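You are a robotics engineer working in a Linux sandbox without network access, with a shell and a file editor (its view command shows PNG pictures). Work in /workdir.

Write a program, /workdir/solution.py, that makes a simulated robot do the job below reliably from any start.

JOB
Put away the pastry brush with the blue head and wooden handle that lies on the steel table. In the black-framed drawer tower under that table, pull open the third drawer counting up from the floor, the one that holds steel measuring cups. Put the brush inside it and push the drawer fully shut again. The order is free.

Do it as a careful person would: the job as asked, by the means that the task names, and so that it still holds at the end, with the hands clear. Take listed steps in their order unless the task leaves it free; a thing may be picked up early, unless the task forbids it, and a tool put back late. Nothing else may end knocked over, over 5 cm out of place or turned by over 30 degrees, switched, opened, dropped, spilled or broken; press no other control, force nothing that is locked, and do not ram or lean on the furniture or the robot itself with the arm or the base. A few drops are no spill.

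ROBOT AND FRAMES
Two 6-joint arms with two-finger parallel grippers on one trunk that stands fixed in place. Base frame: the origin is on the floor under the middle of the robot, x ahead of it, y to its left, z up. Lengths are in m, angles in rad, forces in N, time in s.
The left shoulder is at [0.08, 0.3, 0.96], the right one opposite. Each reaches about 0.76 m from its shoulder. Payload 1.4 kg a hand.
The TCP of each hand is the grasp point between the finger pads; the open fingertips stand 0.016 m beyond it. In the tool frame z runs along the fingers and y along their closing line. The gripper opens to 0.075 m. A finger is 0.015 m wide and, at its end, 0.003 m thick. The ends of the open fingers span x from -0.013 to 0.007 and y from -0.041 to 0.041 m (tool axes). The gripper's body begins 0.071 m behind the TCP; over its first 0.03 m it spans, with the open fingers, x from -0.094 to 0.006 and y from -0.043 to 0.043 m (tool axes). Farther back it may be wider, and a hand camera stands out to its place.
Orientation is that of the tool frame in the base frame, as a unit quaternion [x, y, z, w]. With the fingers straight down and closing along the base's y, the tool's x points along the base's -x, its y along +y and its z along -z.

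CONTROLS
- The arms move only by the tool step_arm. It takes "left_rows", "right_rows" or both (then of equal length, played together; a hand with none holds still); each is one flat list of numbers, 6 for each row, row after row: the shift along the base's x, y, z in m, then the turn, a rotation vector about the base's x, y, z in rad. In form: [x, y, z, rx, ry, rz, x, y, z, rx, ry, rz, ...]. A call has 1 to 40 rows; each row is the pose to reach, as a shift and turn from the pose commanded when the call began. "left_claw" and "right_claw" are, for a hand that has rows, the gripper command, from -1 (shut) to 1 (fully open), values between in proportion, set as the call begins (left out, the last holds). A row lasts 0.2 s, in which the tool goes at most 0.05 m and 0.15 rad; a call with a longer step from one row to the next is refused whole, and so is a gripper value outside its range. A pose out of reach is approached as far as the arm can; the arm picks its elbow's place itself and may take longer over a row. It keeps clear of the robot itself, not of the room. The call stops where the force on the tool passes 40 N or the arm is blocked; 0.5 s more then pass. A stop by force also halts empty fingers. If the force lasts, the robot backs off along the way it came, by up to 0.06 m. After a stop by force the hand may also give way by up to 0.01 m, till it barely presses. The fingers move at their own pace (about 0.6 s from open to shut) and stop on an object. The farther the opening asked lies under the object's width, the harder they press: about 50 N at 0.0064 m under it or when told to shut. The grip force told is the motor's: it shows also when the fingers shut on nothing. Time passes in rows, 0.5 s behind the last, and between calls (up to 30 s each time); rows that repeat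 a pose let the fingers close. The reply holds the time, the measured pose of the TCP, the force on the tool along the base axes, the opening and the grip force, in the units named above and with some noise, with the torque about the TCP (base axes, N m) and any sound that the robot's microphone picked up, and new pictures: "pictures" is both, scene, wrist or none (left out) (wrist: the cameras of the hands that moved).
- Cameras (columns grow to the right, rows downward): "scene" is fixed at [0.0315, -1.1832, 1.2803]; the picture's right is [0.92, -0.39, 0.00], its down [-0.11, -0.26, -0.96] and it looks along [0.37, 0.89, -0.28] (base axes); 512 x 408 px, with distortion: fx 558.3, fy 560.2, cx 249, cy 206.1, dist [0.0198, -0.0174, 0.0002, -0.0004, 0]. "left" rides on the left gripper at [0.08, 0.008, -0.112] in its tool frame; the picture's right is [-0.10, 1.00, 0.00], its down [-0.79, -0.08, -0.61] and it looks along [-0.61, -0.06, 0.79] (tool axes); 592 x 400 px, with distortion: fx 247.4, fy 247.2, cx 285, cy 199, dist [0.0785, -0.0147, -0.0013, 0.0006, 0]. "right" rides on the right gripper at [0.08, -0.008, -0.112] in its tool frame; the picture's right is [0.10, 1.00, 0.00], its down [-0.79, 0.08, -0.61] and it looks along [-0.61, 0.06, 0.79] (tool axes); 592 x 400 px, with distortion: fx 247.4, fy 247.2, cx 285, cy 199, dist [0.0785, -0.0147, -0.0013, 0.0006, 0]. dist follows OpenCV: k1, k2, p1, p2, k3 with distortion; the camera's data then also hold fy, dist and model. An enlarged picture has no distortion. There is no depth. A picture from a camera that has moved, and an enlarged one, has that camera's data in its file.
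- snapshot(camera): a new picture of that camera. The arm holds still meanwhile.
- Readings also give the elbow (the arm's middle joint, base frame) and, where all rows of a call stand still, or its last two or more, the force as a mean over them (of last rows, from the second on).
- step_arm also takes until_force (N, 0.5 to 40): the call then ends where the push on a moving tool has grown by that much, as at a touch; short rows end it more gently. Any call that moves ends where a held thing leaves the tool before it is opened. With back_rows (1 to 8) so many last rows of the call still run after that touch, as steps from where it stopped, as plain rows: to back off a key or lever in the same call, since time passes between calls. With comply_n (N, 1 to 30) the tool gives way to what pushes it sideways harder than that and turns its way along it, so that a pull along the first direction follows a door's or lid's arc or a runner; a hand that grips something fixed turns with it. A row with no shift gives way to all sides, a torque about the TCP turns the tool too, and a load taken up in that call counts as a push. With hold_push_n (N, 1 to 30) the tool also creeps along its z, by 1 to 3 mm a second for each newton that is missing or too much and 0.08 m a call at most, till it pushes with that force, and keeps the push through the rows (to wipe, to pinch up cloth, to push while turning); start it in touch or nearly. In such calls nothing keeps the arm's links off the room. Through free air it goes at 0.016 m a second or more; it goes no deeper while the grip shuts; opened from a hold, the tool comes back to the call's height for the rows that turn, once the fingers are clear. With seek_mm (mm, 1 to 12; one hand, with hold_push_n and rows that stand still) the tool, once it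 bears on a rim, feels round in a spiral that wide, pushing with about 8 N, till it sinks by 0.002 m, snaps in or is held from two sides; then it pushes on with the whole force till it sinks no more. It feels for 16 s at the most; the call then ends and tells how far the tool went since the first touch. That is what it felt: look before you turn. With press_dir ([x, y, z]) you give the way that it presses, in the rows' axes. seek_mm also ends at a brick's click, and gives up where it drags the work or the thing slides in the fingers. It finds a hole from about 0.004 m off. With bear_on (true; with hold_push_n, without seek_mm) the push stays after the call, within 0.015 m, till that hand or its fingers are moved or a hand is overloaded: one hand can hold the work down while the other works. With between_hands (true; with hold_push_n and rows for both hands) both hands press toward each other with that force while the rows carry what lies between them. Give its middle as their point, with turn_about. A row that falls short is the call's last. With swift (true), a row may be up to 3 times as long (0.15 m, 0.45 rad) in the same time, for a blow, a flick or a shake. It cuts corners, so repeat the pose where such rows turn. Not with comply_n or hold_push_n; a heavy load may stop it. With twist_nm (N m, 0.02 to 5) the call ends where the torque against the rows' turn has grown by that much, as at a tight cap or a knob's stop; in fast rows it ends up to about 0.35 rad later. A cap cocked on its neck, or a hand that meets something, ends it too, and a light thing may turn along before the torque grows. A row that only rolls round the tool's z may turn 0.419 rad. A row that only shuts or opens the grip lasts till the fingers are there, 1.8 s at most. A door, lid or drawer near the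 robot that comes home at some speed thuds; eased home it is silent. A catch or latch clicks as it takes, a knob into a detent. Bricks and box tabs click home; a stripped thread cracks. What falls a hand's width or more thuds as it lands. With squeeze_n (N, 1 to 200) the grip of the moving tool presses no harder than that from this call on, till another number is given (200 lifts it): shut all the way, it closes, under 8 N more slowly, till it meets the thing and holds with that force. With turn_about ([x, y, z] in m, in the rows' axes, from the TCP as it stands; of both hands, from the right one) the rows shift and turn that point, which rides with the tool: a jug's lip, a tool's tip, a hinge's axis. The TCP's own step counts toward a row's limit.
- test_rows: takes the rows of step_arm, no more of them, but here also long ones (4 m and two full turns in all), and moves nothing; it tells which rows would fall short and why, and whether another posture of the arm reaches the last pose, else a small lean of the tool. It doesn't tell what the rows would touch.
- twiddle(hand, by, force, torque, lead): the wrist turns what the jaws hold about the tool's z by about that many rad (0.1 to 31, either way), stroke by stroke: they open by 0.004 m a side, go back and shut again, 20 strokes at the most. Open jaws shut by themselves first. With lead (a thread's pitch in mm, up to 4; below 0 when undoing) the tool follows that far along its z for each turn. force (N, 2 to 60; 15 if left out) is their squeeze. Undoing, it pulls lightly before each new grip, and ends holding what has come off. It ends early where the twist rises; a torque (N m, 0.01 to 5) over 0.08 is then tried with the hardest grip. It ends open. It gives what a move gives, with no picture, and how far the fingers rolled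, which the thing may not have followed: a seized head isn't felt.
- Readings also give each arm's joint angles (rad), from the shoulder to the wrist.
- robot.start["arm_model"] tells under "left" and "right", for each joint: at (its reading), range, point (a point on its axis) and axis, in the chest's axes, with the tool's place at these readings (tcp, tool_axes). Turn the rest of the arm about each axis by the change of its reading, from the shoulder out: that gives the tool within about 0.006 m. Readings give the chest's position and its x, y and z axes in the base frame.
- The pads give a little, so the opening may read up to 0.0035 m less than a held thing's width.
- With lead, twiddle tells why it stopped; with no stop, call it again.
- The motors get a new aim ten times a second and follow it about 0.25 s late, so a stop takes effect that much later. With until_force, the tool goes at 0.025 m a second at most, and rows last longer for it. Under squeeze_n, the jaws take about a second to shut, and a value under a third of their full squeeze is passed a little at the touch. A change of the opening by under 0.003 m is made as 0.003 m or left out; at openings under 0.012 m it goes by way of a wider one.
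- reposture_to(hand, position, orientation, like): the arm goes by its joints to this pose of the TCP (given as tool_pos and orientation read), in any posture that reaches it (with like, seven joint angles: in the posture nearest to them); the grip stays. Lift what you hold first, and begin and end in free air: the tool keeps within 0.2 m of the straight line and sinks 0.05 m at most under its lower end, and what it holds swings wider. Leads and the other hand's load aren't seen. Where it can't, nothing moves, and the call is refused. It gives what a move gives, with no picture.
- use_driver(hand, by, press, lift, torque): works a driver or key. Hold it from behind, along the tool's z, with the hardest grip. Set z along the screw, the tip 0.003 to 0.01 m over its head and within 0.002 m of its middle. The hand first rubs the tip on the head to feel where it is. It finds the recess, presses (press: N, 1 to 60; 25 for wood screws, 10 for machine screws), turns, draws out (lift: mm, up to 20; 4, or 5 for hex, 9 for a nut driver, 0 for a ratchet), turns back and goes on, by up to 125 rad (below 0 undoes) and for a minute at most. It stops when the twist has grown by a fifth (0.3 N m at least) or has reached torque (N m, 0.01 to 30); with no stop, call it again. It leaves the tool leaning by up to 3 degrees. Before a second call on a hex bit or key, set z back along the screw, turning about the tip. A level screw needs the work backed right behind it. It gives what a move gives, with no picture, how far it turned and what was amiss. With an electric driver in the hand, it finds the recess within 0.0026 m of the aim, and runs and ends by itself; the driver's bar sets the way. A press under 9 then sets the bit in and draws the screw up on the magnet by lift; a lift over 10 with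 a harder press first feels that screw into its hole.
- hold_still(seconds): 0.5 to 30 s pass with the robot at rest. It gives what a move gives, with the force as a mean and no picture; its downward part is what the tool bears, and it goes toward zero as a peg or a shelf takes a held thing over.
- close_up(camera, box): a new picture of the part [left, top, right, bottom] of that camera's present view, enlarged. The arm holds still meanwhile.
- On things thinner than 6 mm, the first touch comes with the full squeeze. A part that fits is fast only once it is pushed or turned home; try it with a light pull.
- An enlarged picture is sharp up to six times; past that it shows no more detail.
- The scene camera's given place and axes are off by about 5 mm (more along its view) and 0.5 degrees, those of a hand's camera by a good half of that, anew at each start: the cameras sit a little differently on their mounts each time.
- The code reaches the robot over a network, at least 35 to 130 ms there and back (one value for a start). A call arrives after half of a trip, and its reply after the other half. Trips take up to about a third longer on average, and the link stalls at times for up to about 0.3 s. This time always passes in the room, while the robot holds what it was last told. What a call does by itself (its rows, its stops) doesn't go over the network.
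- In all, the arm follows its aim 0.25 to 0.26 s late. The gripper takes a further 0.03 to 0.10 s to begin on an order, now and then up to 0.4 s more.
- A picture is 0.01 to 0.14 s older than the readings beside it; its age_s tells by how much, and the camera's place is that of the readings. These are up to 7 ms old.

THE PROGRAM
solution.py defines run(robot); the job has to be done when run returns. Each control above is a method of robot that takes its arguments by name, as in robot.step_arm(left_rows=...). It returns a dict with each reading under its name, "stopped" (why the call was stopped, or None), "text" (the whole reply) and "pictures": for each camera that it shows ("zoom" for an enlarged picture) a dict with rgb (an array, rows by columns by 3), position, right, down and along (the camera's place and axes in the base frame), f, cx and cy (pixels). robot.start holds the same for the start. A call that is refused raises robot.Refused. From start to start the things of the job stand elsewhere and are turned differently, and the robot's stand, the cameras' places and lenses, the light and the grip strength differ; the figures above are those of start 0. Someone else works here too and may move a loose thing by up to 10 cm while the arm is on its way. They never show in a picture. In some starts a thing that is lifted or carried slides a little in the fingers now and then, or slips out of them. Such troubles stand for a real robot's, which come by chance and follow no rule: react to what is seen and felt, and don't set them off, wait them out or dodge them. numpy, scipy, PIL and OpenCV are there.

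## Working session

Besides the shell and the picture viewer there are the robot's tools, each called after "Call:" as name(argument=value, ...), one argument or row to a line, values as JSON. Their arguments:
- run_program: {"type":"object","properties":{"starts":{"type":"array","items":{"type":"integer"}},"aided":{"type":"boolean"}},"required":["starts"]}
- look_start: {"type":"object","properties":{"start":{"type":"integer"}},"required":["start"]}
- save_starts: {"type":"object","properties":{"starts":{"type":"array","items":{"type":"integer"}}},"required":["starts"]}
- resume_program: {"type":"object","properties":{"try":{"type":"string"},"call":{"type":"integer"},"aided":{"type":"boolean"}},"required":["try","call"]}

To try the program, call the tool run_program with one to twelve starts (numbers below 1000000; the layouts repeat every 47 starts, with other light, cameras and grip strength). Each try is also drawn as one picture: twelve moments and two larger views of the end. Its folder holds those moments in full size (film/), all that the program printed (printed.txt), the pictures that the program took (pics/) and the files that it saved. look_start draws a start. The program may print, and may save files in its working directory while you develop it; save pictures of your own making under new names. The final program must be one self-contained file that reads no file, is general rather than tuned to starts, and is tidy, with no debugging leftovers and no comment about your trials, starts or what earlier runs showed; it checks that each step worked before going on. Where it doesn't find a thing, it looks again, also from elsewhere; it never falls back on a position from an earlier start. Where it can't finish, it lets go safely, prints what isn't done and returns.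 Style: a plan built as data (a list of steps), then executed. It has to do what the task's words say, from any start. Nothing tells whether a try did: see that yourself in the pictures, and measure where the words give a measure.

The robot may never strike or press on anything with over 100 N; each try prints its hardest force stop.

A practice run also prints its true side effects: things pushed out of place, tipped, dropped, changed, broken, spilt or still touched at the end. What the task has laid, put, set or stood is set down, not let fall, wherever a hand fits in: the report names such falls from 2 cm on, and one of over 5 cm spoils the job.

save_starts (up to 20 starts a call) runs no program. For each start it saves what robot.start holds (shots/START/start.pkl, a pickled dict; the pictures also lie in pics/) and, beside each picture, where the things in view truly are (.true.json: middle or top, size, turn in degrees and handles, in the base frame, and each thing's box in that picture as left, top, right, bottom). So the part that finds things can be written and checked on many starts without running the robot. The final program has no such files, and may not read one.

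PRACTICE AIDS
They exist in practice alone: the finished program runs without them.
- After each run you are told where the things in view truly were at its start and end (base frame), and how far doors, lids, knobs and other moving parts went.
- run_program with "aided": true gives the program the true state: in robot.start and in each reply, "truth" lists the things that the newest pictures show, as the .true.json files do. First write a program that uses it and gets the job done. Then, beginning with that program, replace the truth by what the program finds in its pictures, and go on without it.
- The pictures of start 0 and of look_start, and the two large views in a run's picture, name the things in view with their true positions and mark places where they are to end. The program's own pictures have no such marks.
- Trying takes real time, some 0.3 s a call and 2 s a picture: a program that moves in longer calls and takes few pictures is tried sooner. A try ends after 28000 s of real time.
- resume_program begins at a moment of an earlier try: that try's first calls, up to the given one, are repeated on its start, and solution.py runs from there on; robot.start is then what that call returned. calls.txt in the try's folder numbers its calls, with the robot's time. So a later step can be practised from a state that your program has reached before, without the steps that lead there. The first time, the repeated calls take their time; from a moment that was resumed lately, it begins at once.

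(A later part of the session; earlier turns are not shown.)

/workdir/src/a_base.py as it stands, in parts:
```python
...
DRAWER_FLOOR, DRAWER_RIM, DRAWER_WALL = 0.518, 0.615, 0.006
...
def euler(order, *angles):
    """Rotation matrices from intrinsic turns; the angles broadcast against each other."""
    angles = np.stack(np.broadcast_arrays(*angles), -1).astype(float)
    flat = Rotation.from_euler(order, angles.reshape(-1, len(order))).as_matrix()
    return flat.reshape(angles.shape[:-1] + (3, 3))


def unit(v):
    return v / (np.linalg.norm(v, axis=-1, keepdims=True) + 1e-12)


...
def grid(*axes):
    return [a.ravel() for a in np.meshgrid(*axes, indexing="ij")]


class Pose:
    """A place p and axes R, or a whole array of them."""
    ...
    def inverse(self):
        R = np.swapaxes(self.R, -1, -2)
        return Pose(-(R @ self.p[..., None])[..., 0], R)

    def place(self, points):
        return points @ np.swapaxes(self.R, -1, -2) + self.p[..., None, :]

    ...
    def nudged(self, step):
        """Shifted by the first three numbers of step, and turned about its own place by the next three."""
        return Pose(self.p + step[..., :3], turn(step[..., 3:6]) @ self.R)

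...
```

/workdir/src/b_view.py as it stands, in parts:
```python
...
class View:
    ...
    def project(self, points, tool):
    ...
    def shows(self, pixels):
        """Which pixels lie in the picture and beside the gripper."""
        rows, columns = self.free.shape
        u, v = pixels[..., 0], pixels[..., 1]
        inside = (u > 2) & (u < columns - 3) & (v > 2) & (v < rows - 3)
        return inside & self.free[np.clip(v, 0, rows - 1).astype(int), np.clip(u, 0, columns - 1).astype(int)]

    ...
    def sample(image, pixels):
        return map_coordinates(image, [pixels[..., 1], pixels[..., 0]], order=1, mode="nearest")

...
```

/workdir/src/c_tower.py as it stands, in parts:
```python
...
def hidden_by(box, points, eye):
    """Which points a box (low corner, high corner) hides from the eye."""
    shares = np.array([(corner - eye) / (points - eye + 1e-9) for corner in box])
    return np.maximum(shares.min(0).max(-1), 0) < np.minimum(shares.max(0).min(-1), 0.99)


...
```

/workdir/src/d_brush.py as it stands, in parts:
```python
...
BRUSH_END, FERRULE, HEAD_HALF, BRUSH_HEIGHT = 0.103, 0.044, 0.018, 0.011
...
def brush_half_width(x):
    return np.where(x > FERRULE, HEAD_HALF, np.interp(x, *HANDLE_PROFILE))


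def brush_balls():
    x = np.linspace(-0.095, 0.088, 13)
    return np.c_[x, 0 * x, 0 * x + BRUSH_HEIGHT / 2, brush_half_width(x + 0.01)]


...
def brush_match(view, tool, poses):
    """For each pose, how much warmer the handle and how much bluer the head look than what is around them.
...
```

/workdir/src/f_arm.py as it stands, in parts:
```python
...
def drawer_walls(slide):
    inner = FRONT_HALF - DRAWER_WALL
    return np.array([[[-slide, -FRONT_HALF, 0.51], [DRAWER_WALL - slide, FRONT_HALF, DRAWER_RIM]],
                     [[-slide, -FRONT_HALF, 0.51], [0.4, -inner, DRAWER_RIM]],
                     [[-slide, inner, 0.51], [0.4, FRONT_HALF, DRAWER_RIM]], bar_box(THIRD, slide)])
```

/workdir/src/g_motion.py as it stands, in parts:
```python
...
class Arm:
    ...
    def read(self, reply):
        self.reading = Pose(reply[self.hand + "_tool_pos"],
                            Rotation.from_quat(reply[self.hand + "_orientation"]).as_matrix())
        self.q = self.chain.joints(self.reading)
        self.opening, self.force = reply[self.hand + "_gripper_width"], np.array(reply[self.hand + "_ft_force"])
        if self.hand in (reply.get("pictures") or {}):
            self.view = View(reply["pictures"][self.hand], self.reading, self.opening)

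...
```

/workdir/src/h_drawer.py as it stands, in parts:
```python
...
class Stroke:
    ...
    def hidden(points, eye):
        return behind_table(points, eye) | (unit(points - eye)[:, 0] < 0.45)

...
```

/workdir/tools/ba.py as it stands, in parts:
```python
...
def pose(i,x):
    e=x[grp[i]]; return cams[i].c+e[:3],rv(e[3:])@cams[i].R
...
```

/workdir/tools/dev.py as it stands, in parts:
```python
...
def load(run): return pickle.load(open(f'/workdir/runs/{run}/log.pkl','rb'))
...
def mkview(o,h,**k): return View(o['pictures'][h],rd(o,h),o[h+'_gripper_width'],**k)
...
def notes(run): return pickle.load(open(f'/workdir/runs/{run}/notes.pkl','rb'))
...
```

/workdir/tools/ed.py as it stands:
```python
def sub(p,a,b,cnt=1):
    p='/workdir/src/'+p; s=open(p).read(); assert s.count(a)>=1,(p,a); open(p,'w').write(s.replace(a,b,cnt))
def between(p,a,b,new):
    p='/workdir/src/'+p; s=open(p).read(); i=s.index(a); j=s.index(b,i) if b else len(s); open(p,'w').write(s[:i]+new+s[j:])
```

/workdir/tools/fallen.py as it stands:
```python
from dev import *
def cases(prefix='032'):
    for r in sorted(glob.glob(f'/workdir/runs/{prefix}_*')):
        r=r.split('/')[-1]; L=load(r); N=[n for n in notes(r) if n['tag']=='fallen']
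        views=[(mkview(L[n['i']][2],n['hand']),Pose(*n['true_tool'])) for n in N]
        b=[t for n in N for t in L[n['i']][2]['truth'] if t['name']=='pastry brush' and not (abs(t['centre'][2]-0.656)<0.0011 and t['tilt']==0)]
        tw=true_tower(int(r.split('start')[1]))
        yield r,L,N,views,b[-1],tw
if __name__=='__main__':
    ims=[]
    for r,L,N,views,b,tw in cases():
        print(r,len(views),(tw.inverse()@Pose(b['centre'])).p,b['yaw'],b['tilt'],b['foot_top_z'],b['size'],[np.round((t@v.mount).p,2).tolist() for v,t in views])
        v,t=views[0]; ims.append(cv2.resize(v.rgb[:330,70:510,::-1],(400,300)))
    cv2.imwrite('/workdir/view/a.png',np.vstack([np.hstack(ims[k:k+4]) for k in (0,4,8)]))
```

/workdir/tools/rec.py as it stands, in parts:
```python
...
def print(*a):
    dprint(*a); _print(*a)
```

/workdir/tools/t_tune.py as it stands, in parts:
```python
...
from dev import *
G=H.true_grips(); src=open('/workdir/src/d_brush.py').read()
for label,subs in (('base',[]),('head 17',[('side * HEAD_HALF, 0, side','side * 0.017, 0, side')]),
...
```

View /workdir/view/a.png

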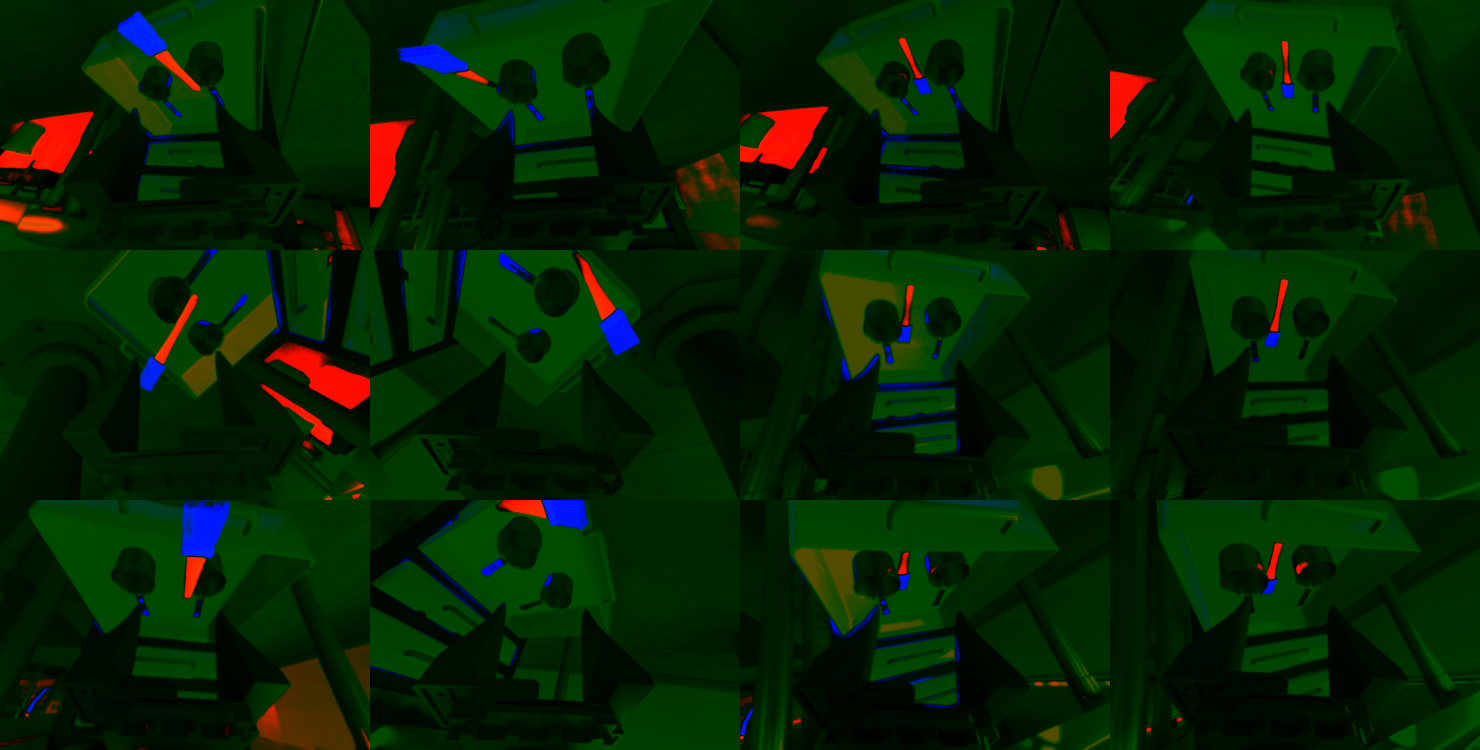

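```bash
cd /workdir/tools; cat > t_loc.py <<'EOF'
from fallen import *
def colour_vote(view, tool, points, colour, slide):
    """From 1 where these points show wood (colour 1) or blue (-1) to -1 where they do not; 0 where they are hidden."""
    pixels, eye = view.project(points, tool), (tool @ view.mount).p
    shown = view.shows(pixels) & ~np.any([hidden_by(wall, points, eye) for wall in drawer_walls(slide)[:3]], 0)
    return np.clip(10 * colour * view.sample(view.tint, pixels) - 2.2, -1, 1) * shown

def locate(sights, slide, chance):
    x, across = grid(np.linspace(-0.099, 0.099, 26), [-0.8, -0.3, 0.3, 0.8])
    half = brush_half_width(x)
    spots = np.c_[x, across * half, BRUSH_HEIGHT / 2 + 0.004 * np.cos(np.arange(len(x)) * 2.2)]
    def cover(poses):
        points, total = poses.place(spots), 0
        for view, tool in sights:
            rays = points - (tool @ view.mount).p
            facing = np.abs(unit(rays) @ poses.R)
            area = (2 * half * facing[..., 2] + 0.6 * BRUSH_HEIGHT * facing[..., 1]) / np.sum(rays ** 2, -1)
            total = total + np.sum(area * colour_vote(view, tool, points, np.sign(FERRULE - x), slide), -1)
        return total - 3000 * np.maximum(DRAWER_FLOOR - 0.003 - points[..., 2].min(-1), 0)
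    places = np.stack(grid(np.arange(-slide - 0.08, 0.02, 0.007), np.arange(-0.2, 0.2, 0.007), np.arange(DRAWER_FLOOR, 0.7, 0.007)), 1)
    handles, heads = (places[chance.choice(np.argsort(-sum(colour_vote(*sight, places, colour, slide) for sight in sights))[:200], 3000)] for colour in (1, -1))
    way = unit(heads - handles)
    poses = Pose(heads, euler("ZY", np.arctan2(way[:, 1], way[:, 0]), -np.arcsin(way[:, 2]))) @ Pose([-0.07, 0, -0.005])
    for spread in np.geomspace(1, 0.08, 20):
        kept = poses[np.repeat(np.argsort(-cover(poses))[:12], 40)]
        steps = Pose(np.zeros(3)).nudged(spread * chance.normal(size=(480, 6)) * [0.012, 0.008, 0.012, 0.4, 0.12, 0.08] * (np.arange(480) % 40 > 0)[:, None])
        poses = kept @ steps
    s = cover(poses)
    return poses[np.argmax(s)], s.max()
if __name__=='__main__':
  for r,L,N,views,b,tw in cases():
    true=(tw.inverse()@Pose(b['centre'])).p
    for use in (views[:2],views[-2:],views):
        t0=time.time(); pose,s=locate(use,N[0]['slide'],np.random.default_rng(0))
        mid=pose.place(np.array([[0,0,0.0055]]))[0]; ypr=Rotation.from_matrix(pose.R).as_euler('ZYX',True)
        top=pose.place(brush_balls()[:,:3])[:,2].max()+0.008
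        print(r[9:],len(use),'%.1f'%(s/len(use)),np.round((mid-true)*1000).astype(int),np.round(ypr).astype(int),'true',b['yaw'],b['tilt'],'top %.3f %.3f'%(top,b['foot_top_z'][1]),[round(float(brush_match(v,t,pose)),2) for v,t in use],'%.1fs'%(time.time()-t0))
EOF
python t_loc.py
```

```text
188 2 17.7 [ 2 -3 -1] [ 55 -24  -6] true 54.0 158 top 0.602 0.603 [0.38, 0.37] 1.7s
188 2 17.9 [ 5  2 -5] [ 54 -21 -10] true 54.0 158 top 0.594 0.603 [0.4, 0.41] 1.8s
188 4 17.2 [ 0 -3  0] [ 55 -24   0] true 54.0 158 top 0.602 0.603 [0.38, 0.37, 0.39, 0.42] 3.3s
189 2 13.2 [ 0 -1  1] [14 15 13] true 12.0 26 top 0.636 0.645 [0.52, 0.45] 1.6s
189 2 16.1 [-10  -3   9] [12 16 17] true 12.0 26 top 0.646 0.645 [0.46, 0.47] 1.6s
189 3 15.1 [-2 -1  2] [13 17 20] true 12.0 26 top 0.640 0.645 [0.5, 0.47, 0.47] 2.5s
190 2 3.8 [-3  1  4] [ 5 -2 29] true 4.0 0 top 0.540 0.530 [0.26, 0.33] 1.6s
190 2 5.4 [2 0 1] [ 4 -1 33] true 4.0 0 top 0.534 0.530 [0.35, 0.31] 1.8s
190 3 4.0 [ 2 -1  1] [ 4 -1 33] true 4.0 0 top 0.534 0.530 [0.25, 0.34, 0.31] 2.7s
196 2 20.5 [4 3 2] [-173  -19    7] true -173.0 18 top 0.644 0.644 [0.39, 0.37] 2.0s
196 2 24.4 [4 1 1] [-172  -17    4] true -173.0 18 top 0.639 0.644 [0.37, 0.37] 1.8s
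196 3 23.2 [4 1 0] [-172  -17    4] true -173.0 18 top 0.639 0.644 [0.38, 0.37, 0.37] 2.8s
198 2 17.0 [10  2 -2] [-138   -1   -1] true -138.0 177 top 0.582 0.582 [0.43, 0.38] 1.7s
198 2 10.0 [3 2 4] [-139   -1   -3] true -138.0 177 top 0.588 0.582 [0.39, 0.28] 1.6s
198 3 12.7 [4 1 4] [-139   -1   -3] true -138.0 177 top 0.588 0.582 [0.42, 0.39, 0.3] 2.5s
199 2 13.8 [-2  6  9] [159 -17   6] true 159.0 17 top 0.638 0.631 [0.37, 0.39] 1.7s
199 2 19.7 [ 5  0 -2] [160 -17   6] true 159.0 17 top 0.627 0.631 [0.44, 0.41] 1.9s
199 4 15.7 [ 8 -1 -3] [160 -16   2] true 159.0 17 top 0.625 0.631 [0.38, 0.4, 0.41, 0.41] 3.3s
200 2 5.2 [-1  3  2] [167 -35   8] true 171.0 34 top 0.640 0.643 [0.28, 0.27] 1.7s
200 2 17.8 [6 0 0] [168 -30  20] true 171.0 34 top 0.632 0.643 [0.4, 0.36] 1.6s
200 4 11.1 [ 6  1 -5] [171 -33   7] true 171.0 34 top 0.631 0.643 [0.28, 0.16, 0.41, 0.39] 3.2s
204 2 6.0 [6 0 1] [-177   -1  -30] true -177.0 0 top 0.535 0.530 [0.29, 0.26] 1.7s
204 2 5.5 [1 2 1] [-177   -2   35] true -177.0 0 top 0.536 0.530 [0.28, 0.25] 1.7s
204 4 5.2 [4 0 1] [-176   -1  -31] true -177.0 0 top 0.534 0.530 [0.27, 0.28, 0.27, 0.24] 3.3s
205 2 4.6 [ 1 -1  0] [ 2  0 25] true 1.0 0 top 0.533 0.530 [0.37, 0.28] 2.1s
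205 2 3.0 [-4 -1  3] [  4  -2 -47] true 1.0 0 top 0.538 0.530 [0.22, 0.17] 2.1s
205 4 3.4 [-3  0  2] [  2  -2 -52] true 1.0 0 top 0.538 0.530 [0.35, 0.24, 0.21, 0.14] 4.2s
206 2 21.3 [5 3 0] [-163  -17   10] true -163.0 17 top 0.634 0.636 [0.41, 0.45] 1.8s
206 2 25.0 [3 2 1] [-164  -17   17] true -163.0 17 top 0.635 0.636 [0.37, 0.44] 2.0s
206 4 22.6 [ 5  3 -1] [-163  -17   11] true -163.0 17 top 0.633 0.636 [0.41, 0.45, 0.37, 0.42] 3.9s
210 2 3.8 [5 1 1] [ 1  0 24] true 2.0 0 top 0.533 0.530 [0.36, 0.29] 1.9s
210 2 4.5 [-5 -1  3] [  4  -2 -34] true 2.0 0 top 0.538 0.530 [0.31, 0.25] 1.7s
210 4 3.6 [0 0 1] [  3  -2 -40] true 2.0 0 top 0.536 0.530 [0.33, 0.23, 0.3, 0.24] 3.8s
214 2 14.2 [ 1 -2 -1] [  9  15 -15] true 10.0 27 top 0.636 0.648 [0.41, 0.41] 1.9s
214 2 19.8 [-2 -3  2] [ 10  16 -10] true 10.0 27 top 0.639 0.648 [0.4, 0.42] 2.0s
214 4 16.6 [ 6 -1 -1] [ 10  17 -10] true 10.0 27 top 0.639 0.648 [0.43, 0.41, 0.39, 0.45] 4.3s
```

```bash
cd /workdir; cat > tools/e1.py <<'EOF'
from ed import *
open('/workdir/src/d_brush.py','a').write('''

def colour_votes(sight, points, colour, slide):
    """From 1 where points in the drawer look like wood (colour 1) or blue (-1), to -1 where not; 0 where hidden."""
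    view, tool = sight
    pixels, eye = view.project(points, tool), (tool @ view.mount).p
    hidden = np.any([hidden_by(wall, points, eye) for wall in drawer_walls(slide)[:3]], 0)
    return np.clip(10 * colour * view.sample(view.tint, pixels) - 2, -1, 1) * (view.shows(pixels) & ~hidden)


def locate_brush(sights, slide, chance):
    """The pose of the brush, however it slopes in the open drawer, from several sights (view, tool); or None."""
    x, across = grid(np.linspace(-0.099, 0.099, 26), [-0.75, 0, 0.75])
    half = brush_half_width(x)
    spots = np.c_[x, across * half, 0 * x + BRUSH_HEIGHT / 2]

    def pose(rows):
        """Rows are the place of the head's middle, the yaw and the dip."""
        return Pose(rows[..., :3], euler("ZY", rows[..., 3], rows[..., 4])) @ Pose([-0.07, 0, -BRUSH_HEIGHT / 2])

    def cover(rows):
        """How much of the right colour each silhouette takes in."""
        poses = pose(rows)
        points = poses.place(spots)
        total = -3000 * np.maximum(DRAWER_FLOOR - points[..., 2].min(1), 0)
        for view, tool in sights:
            rays = points - (tool @ view.mount).p
            facing = np.abs(unit(rays) @ poses.R)
            area = (2 * half * facing[..., 2] + 0.006 * facing[..., 1]) / np.sum(rays ** 2, -1)
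            total += np.sum(area * colour_votes((view, tool), points, np.sign(FERRULE - x), slide), 1)
        return total

    places = np.mgrid[-slide - 0.08:0.02:0.007, -0.2:0.2:0.007, DRAWER_FLOOR:0.7:0.007].reshape(3, -1).T
    votes = [sum(colour_votes(sight, places, colour, slide) for sight in sights) for colour in (1, -1)]
    handles, heads = (places[chance.choice(np.argsort(-vote)[:200], 3000)] for vote in votes)
    way = unit(heads - handles)
    rows = np.c_[heads, np.arctan2(way[:, 1], way[:, 0]), -np.arcsin(way[:, 2])]
    for spread in np.geomspace(1, 0.08, 18):
        kept = rows[np.argsort(-cover(rows))[:12]]
        changes = spread * chance.normal(size=(480, 5)) * [0.012, 0.012, 0.012, 0.1, 0.12]
        rows = np.vstack([kept, np.repeat(kept, 40, 0) + changes])
    covers = cover(rows)
    best = pose(rows[np.argmax(covers)])
    matches = sorted(brush_match(view, tool, best) for view, tool in sights)
    print('  locate', len(sights), round(covers.max(), 1), np.round(matches, 2), best.p + [slide, 0, 0], Rotation.from_matrix(best.R).as_euler('ZYX', True))  #dbg
    return best if covers.max() > 3 and matches[-2] > 0.15 else None
''')
EOF
cd tools; python e1.py; cat > t_loc.py <<'EOF'
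from fallen import *
import io,contextlib
for r,L,N,views,b,tw in cases():
    true=(tw.inverse()@Pose(b['centre'])).p
    for use in (views[:2],views[-2:]):
        f=io.StringIO()
        with contextlib.redirect_stdout(f): pose=locate_brush(use,N[0]['slide'],np.random.default_rng(0))
        print(r[9:],f.getvalue().strip()[7:],None if pose is None else np.round((pose.place(np.array([[0,0,0.0055]]))[0]-true)*1000).astype(int),'true',b['yaw'],b['tilt'])
print('negatives')
for r in sorted(glob.glob('/workdir/runs/03[01]_*')+glob.glob('/workdir/runs/02[3-8]_*')):
    r=r.split('/')[-1]
    try: lines=open(f'/workdir/runs/{r}/dbg.txt').read().split('\n')
    except: continue
    for k,l in enumerate(lines):
        if 'is not to be seen in the drawer' in l:
            lo=[int(m.split()[-1]) for m in lines[:k] if m.startswith('==')][-1]; hi=[int(m.split()[-1]) for m in lines[k:] if m.startswith('==')][0]
            L=load(r); N=[n for n in notes(r) if n['tag']=='tower' and lo<=n['i']<hi and n['share']>0.7 and n['count']>=30]
            views=[(mkview(L[n['i']][2],n['hand']),Pose(*n['fit'])) for n in N]
            for m in range(2,len(views)+1):
                f=io.StringIO()
                with contextlib.redirect_stdout(f): pose=locate_brush(views[:m],N[0]['slide'],np.random.default_rng(0))
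                print(r,f.getvalue().strip()[7:40],pose is not None)
EOF
python t_loc.py
```

```text
188 2 30.0 [0.37 0.38] [ 0.071 -0.012  0.554] [ 55.315 -24.002   0.   ] [ 2 -3  0] true 54.0 158
188 2 29.3 [0.39 0.42] [ 0.069 -0.011  0.554] [ 55.613 -24.753   0.   ] [ 0 -2  0] true 54.0 158
189 2 23.9 [0.45 0.49] [0.058 0.021 0.598] [13.898 15.685  0.   ] [-1 -2  0] true 12.0 26
189 2 27.2 [0.45 0.45] [0.042 0.018 0.615] [12.951 18.034 -0.   ] [-17  -5  18] true 12.0 26
190 2 6.1 [0.27 0.35] [ 0.116 -0.006  0.521] [ 5.582 -2.348  0.   ] [-2  1  2] true 4.0 0
190 2 8.9 [0.33 0.37] [ 0.127 -0.008  0.514] [ 3.702 -0.016 -0.   ] [ 9 -1 -5] true 4.0 0
196 2 34.1 [0.37 0.37] [0.054 0.022 0.605] [-171.778  -18.262    0.   ] [4 4 5] true -173.0 18
196 2 39.8 [0.37 0.37] [0.055 0.018 0.6  ] [-171.512  -18.587    0.   ] [5 0 0] true -173.0 18
198 2 27.9 [0.38 0.4 ] [0.096 0.075 0.577] [-139.744   -3.669    0.   ] [2 0 7] true -138.0 177
198 2 16.5 [0.33 0.39] [0.098 0.076 0.572] [-137.352   -0.232    0.   ] [4 1 3] true -138.0 177
199 2 25.6 [0.28 0.29] [ 0.072 -0.078  0.615] [164.206  -9.472   0.   ] [-2 14 26] true 159.0 17
199 2 31.8 [0.39 0.41] [ 0.08  -0.093  0.588] [158.693 -15.268   0.   ] [ 6  0 -1] true 159.0 17
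200 2 8.5 [0.2  0.23] [ 0.054 -0.122  0.582] [169.523 -35.662   0.   ] [-2  5  7] true 171.0 34
200 2 27.6 [0.38 0.41] [ 0.06  -0.127  0.573] [172.16  -36.156   0.   ] [ 4  1 -2] true 171.0 34
204 2 9.5 [0.26 0.3 ] [ 0.138 -0.017  0.519] [-178.285   -1.69     0.   ] [ 8 -2  1] true -177.0 0
204 2 8.8 [0.28 0.29] [ 0.139 -0.014  0.514] [-177.288   -0.997    0.   ] [ 9  1 -4] true -177.0 0
205 2 7.9 [0.27 0.37] [ 0.106 -0.024  0.517] [ 1.704 -1.612  0.   ] [ 2 -1 -1] true 1.0 0
205 2 4.4 [0.12 0.22] [ 0.107 -0.02   0.519] [ 0.032 -0.385  0.   ] None true 1.0 0
206 2 35.5 [0.42 0.44] [ 0.069 -0.055  0.598] [-164.339  -17.263    0.   ] [1 6 3] true -163.0 17
206 2 40.9 [0.33 0.43] [ 0.069 -0.059  0.6  ] [-163.45   -18.359    0.   ] [1 2 6] true -163.0 17
210 2 6.6 [0.3  0.34] [ 0.122 -0.013  0.519] [0.123 0.223 0.   ] [5 3 1] true 2.0 0
210 2 6.2 [0.23 0.37] [ 0.127 -0.013  0.513] [ 3.063 -0.21   0.   ] [10  3 -6] true 2.0 0
214 2 25.0 [0.4  0.42] [0.052 0.065 0.599] [10.122 18.865 -0.   ] [ 6 -2  0] true 10.0 27
214 2 31.4 [0.4  0.41] [0.043 0.064 0.604] [ 9.765 17.012 -0.   ] [-3 -3  5] true 10.0 27
negatives
023_start107 2 0.4 [0.03 0.1 ] [0.205 0.148 0. False
028_start128 2 0.6 [0.1  0.11] [ 0.237 -0.146  False
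028_start128 3 0.4 [0.07 0.1  0.1 ] [ 0.288 -0 False
028_start128 4 1.0 [0.04 0.05 0.05 0.06] [ 0.2 False
028_start141 2 1.7 [0.   0.09] [ 0.242 -0.167  False
028_start141 3 1.3 [0.09 0.1  0.1 ] [ 0.249 -0 False
028_start141 4 1.4 [0.1  0.1  0.1  0.12] [ 0.1 False
030_start150 2 0.7 [0.   0.07] [ 0.169 -0.135  False
030_start150 3 0.7 [0.1  0.1  0.11] [ 0.201 -0 False
030_start150 4 6.7 [0.   0.   0.   0.06] [ 0.0 False
031_start154 2 0.4 [0.1  0.13] [0.182 0.09  0. False
031_start154 3 0.0 [0.1 0.1 0.1] [ 0.23  -0.14 False
031_start154 4 0.0 [0.1 0.1 0.1 0.1] [ 0.218 - False
031_start155 2 1.5 [0.06 0.09] [ 0.222 -0.14   False
031_start155 3 1.8 [0.06 0.08 0.09] [ 0.228 -0 False
031_start155 4 1.8 [0.03 0.03 0.08 0.08] [ 0.2 False
```

```bash
cd /workdir; cat > tools/e1.py <<'EOF'
from ed import *
sub('d_brush.py', '''        kept = rows[np.argsort(-cover(rows))[:12]]
        changes = spread * chance.normal(size=(480, 5)) * [0.012, 0.012, 0.012, 0.1, 0.12]
        rows = np.vstack([kept, np.repeat(kept, 40, 0) + changes])
''', '''        kept = rows[np.argsort(-cover(rows))[:24]]
        one, other = chance.choice(kept, (2, 480))
        changes = spread * chance.normal(size=(480, 5)) * [0.01, 0.01, 0.01, 0.1, 0.1] + 0.7 * (one - other)
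        rows = np.vstack([kept, np.repeat(kept, 20, 0) + changes])
''')
sub('d_brush.py', "np.geomspace(1, 0.08, 18)", "np.geomspace(1, 0.04, 24)")
EOF
cd tools; python e1.py; python t_loc.py | head -24 | cut -c1-24,70-
```

```text
188 2 30.2 [0.36 0.37] [ ] [ 1 -3  1] true 54.0 158
188 2 29.5 [0.39 0.42] [ ] [ 1 -1  0] true 54.0 158
189 2 23.9 [0.45 0.49] [ -2  0] true 12.0 26
189 2 27.3 [0.45 0.45] [6  -4  17] true 12.0 26
190 2 6.1 [0.27 0.35] [ -2  1  2] true 4.0 0
190 2 8.9 [0.33 0.36] [  9 -1 -5] true 4.0 0
196 2 34.1 [0.37 0.38] [ ] [4 3 4] true -173.0 18
196 2 39.8 [0.37 0.37] [ ] [5 0 0] true -173.0 18
198 2 28.0 [0.38 0.4 ] [ ] [2 0 8] true -138.0 177
198 2 16.5 [0.33 0.39] [ ] [4 1 3] true -138.0 177
199 2 25.7 [0.3  0.31] [ ] [-3 14 24] true 159.0 17
199 2 31.9 [0.38 0.4 ] [ ] [5 0 0] true 159.0 17
200 2 8.5 [0.2  0.23] [ ] [-2  5  6] true 171.0 34
200 2 27.9 [0.39 0.4 ] [ ] [ 3  1 -2] true 171.0 34
204 2 9.5 [0.26 0.31] [    ] [ 8 -2  0] true -177.0 0
204 2 8.9 [0.27 0.28] [    ] [ 9  1 -4] true -177.0 0
205 2 8.0 [0.27 0.36] [  2 -2 -2] true 1.0 0
205 2 4.4 [0.12 0.21] [ one true 1.0 0
206 2 35.8 [0.43 0.45] [.   ] [0 5 4] true -163.0 17
206 2 41.0 [0.34 0.43] [.   ] [1 2 6] true -163.0 17
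210 2 6.7 [0.3  0.34] [ 6 2 0] true 2.0 0
210 2 6.3 [0.23 0.37] [  3 -5] true 2.0 0
214 2 25.1 [0.41 0.41] [ -2 -1] true 10.0 27
214 2 31.3 [0.38 0.45] [ -3  5] true 10.0 27
```

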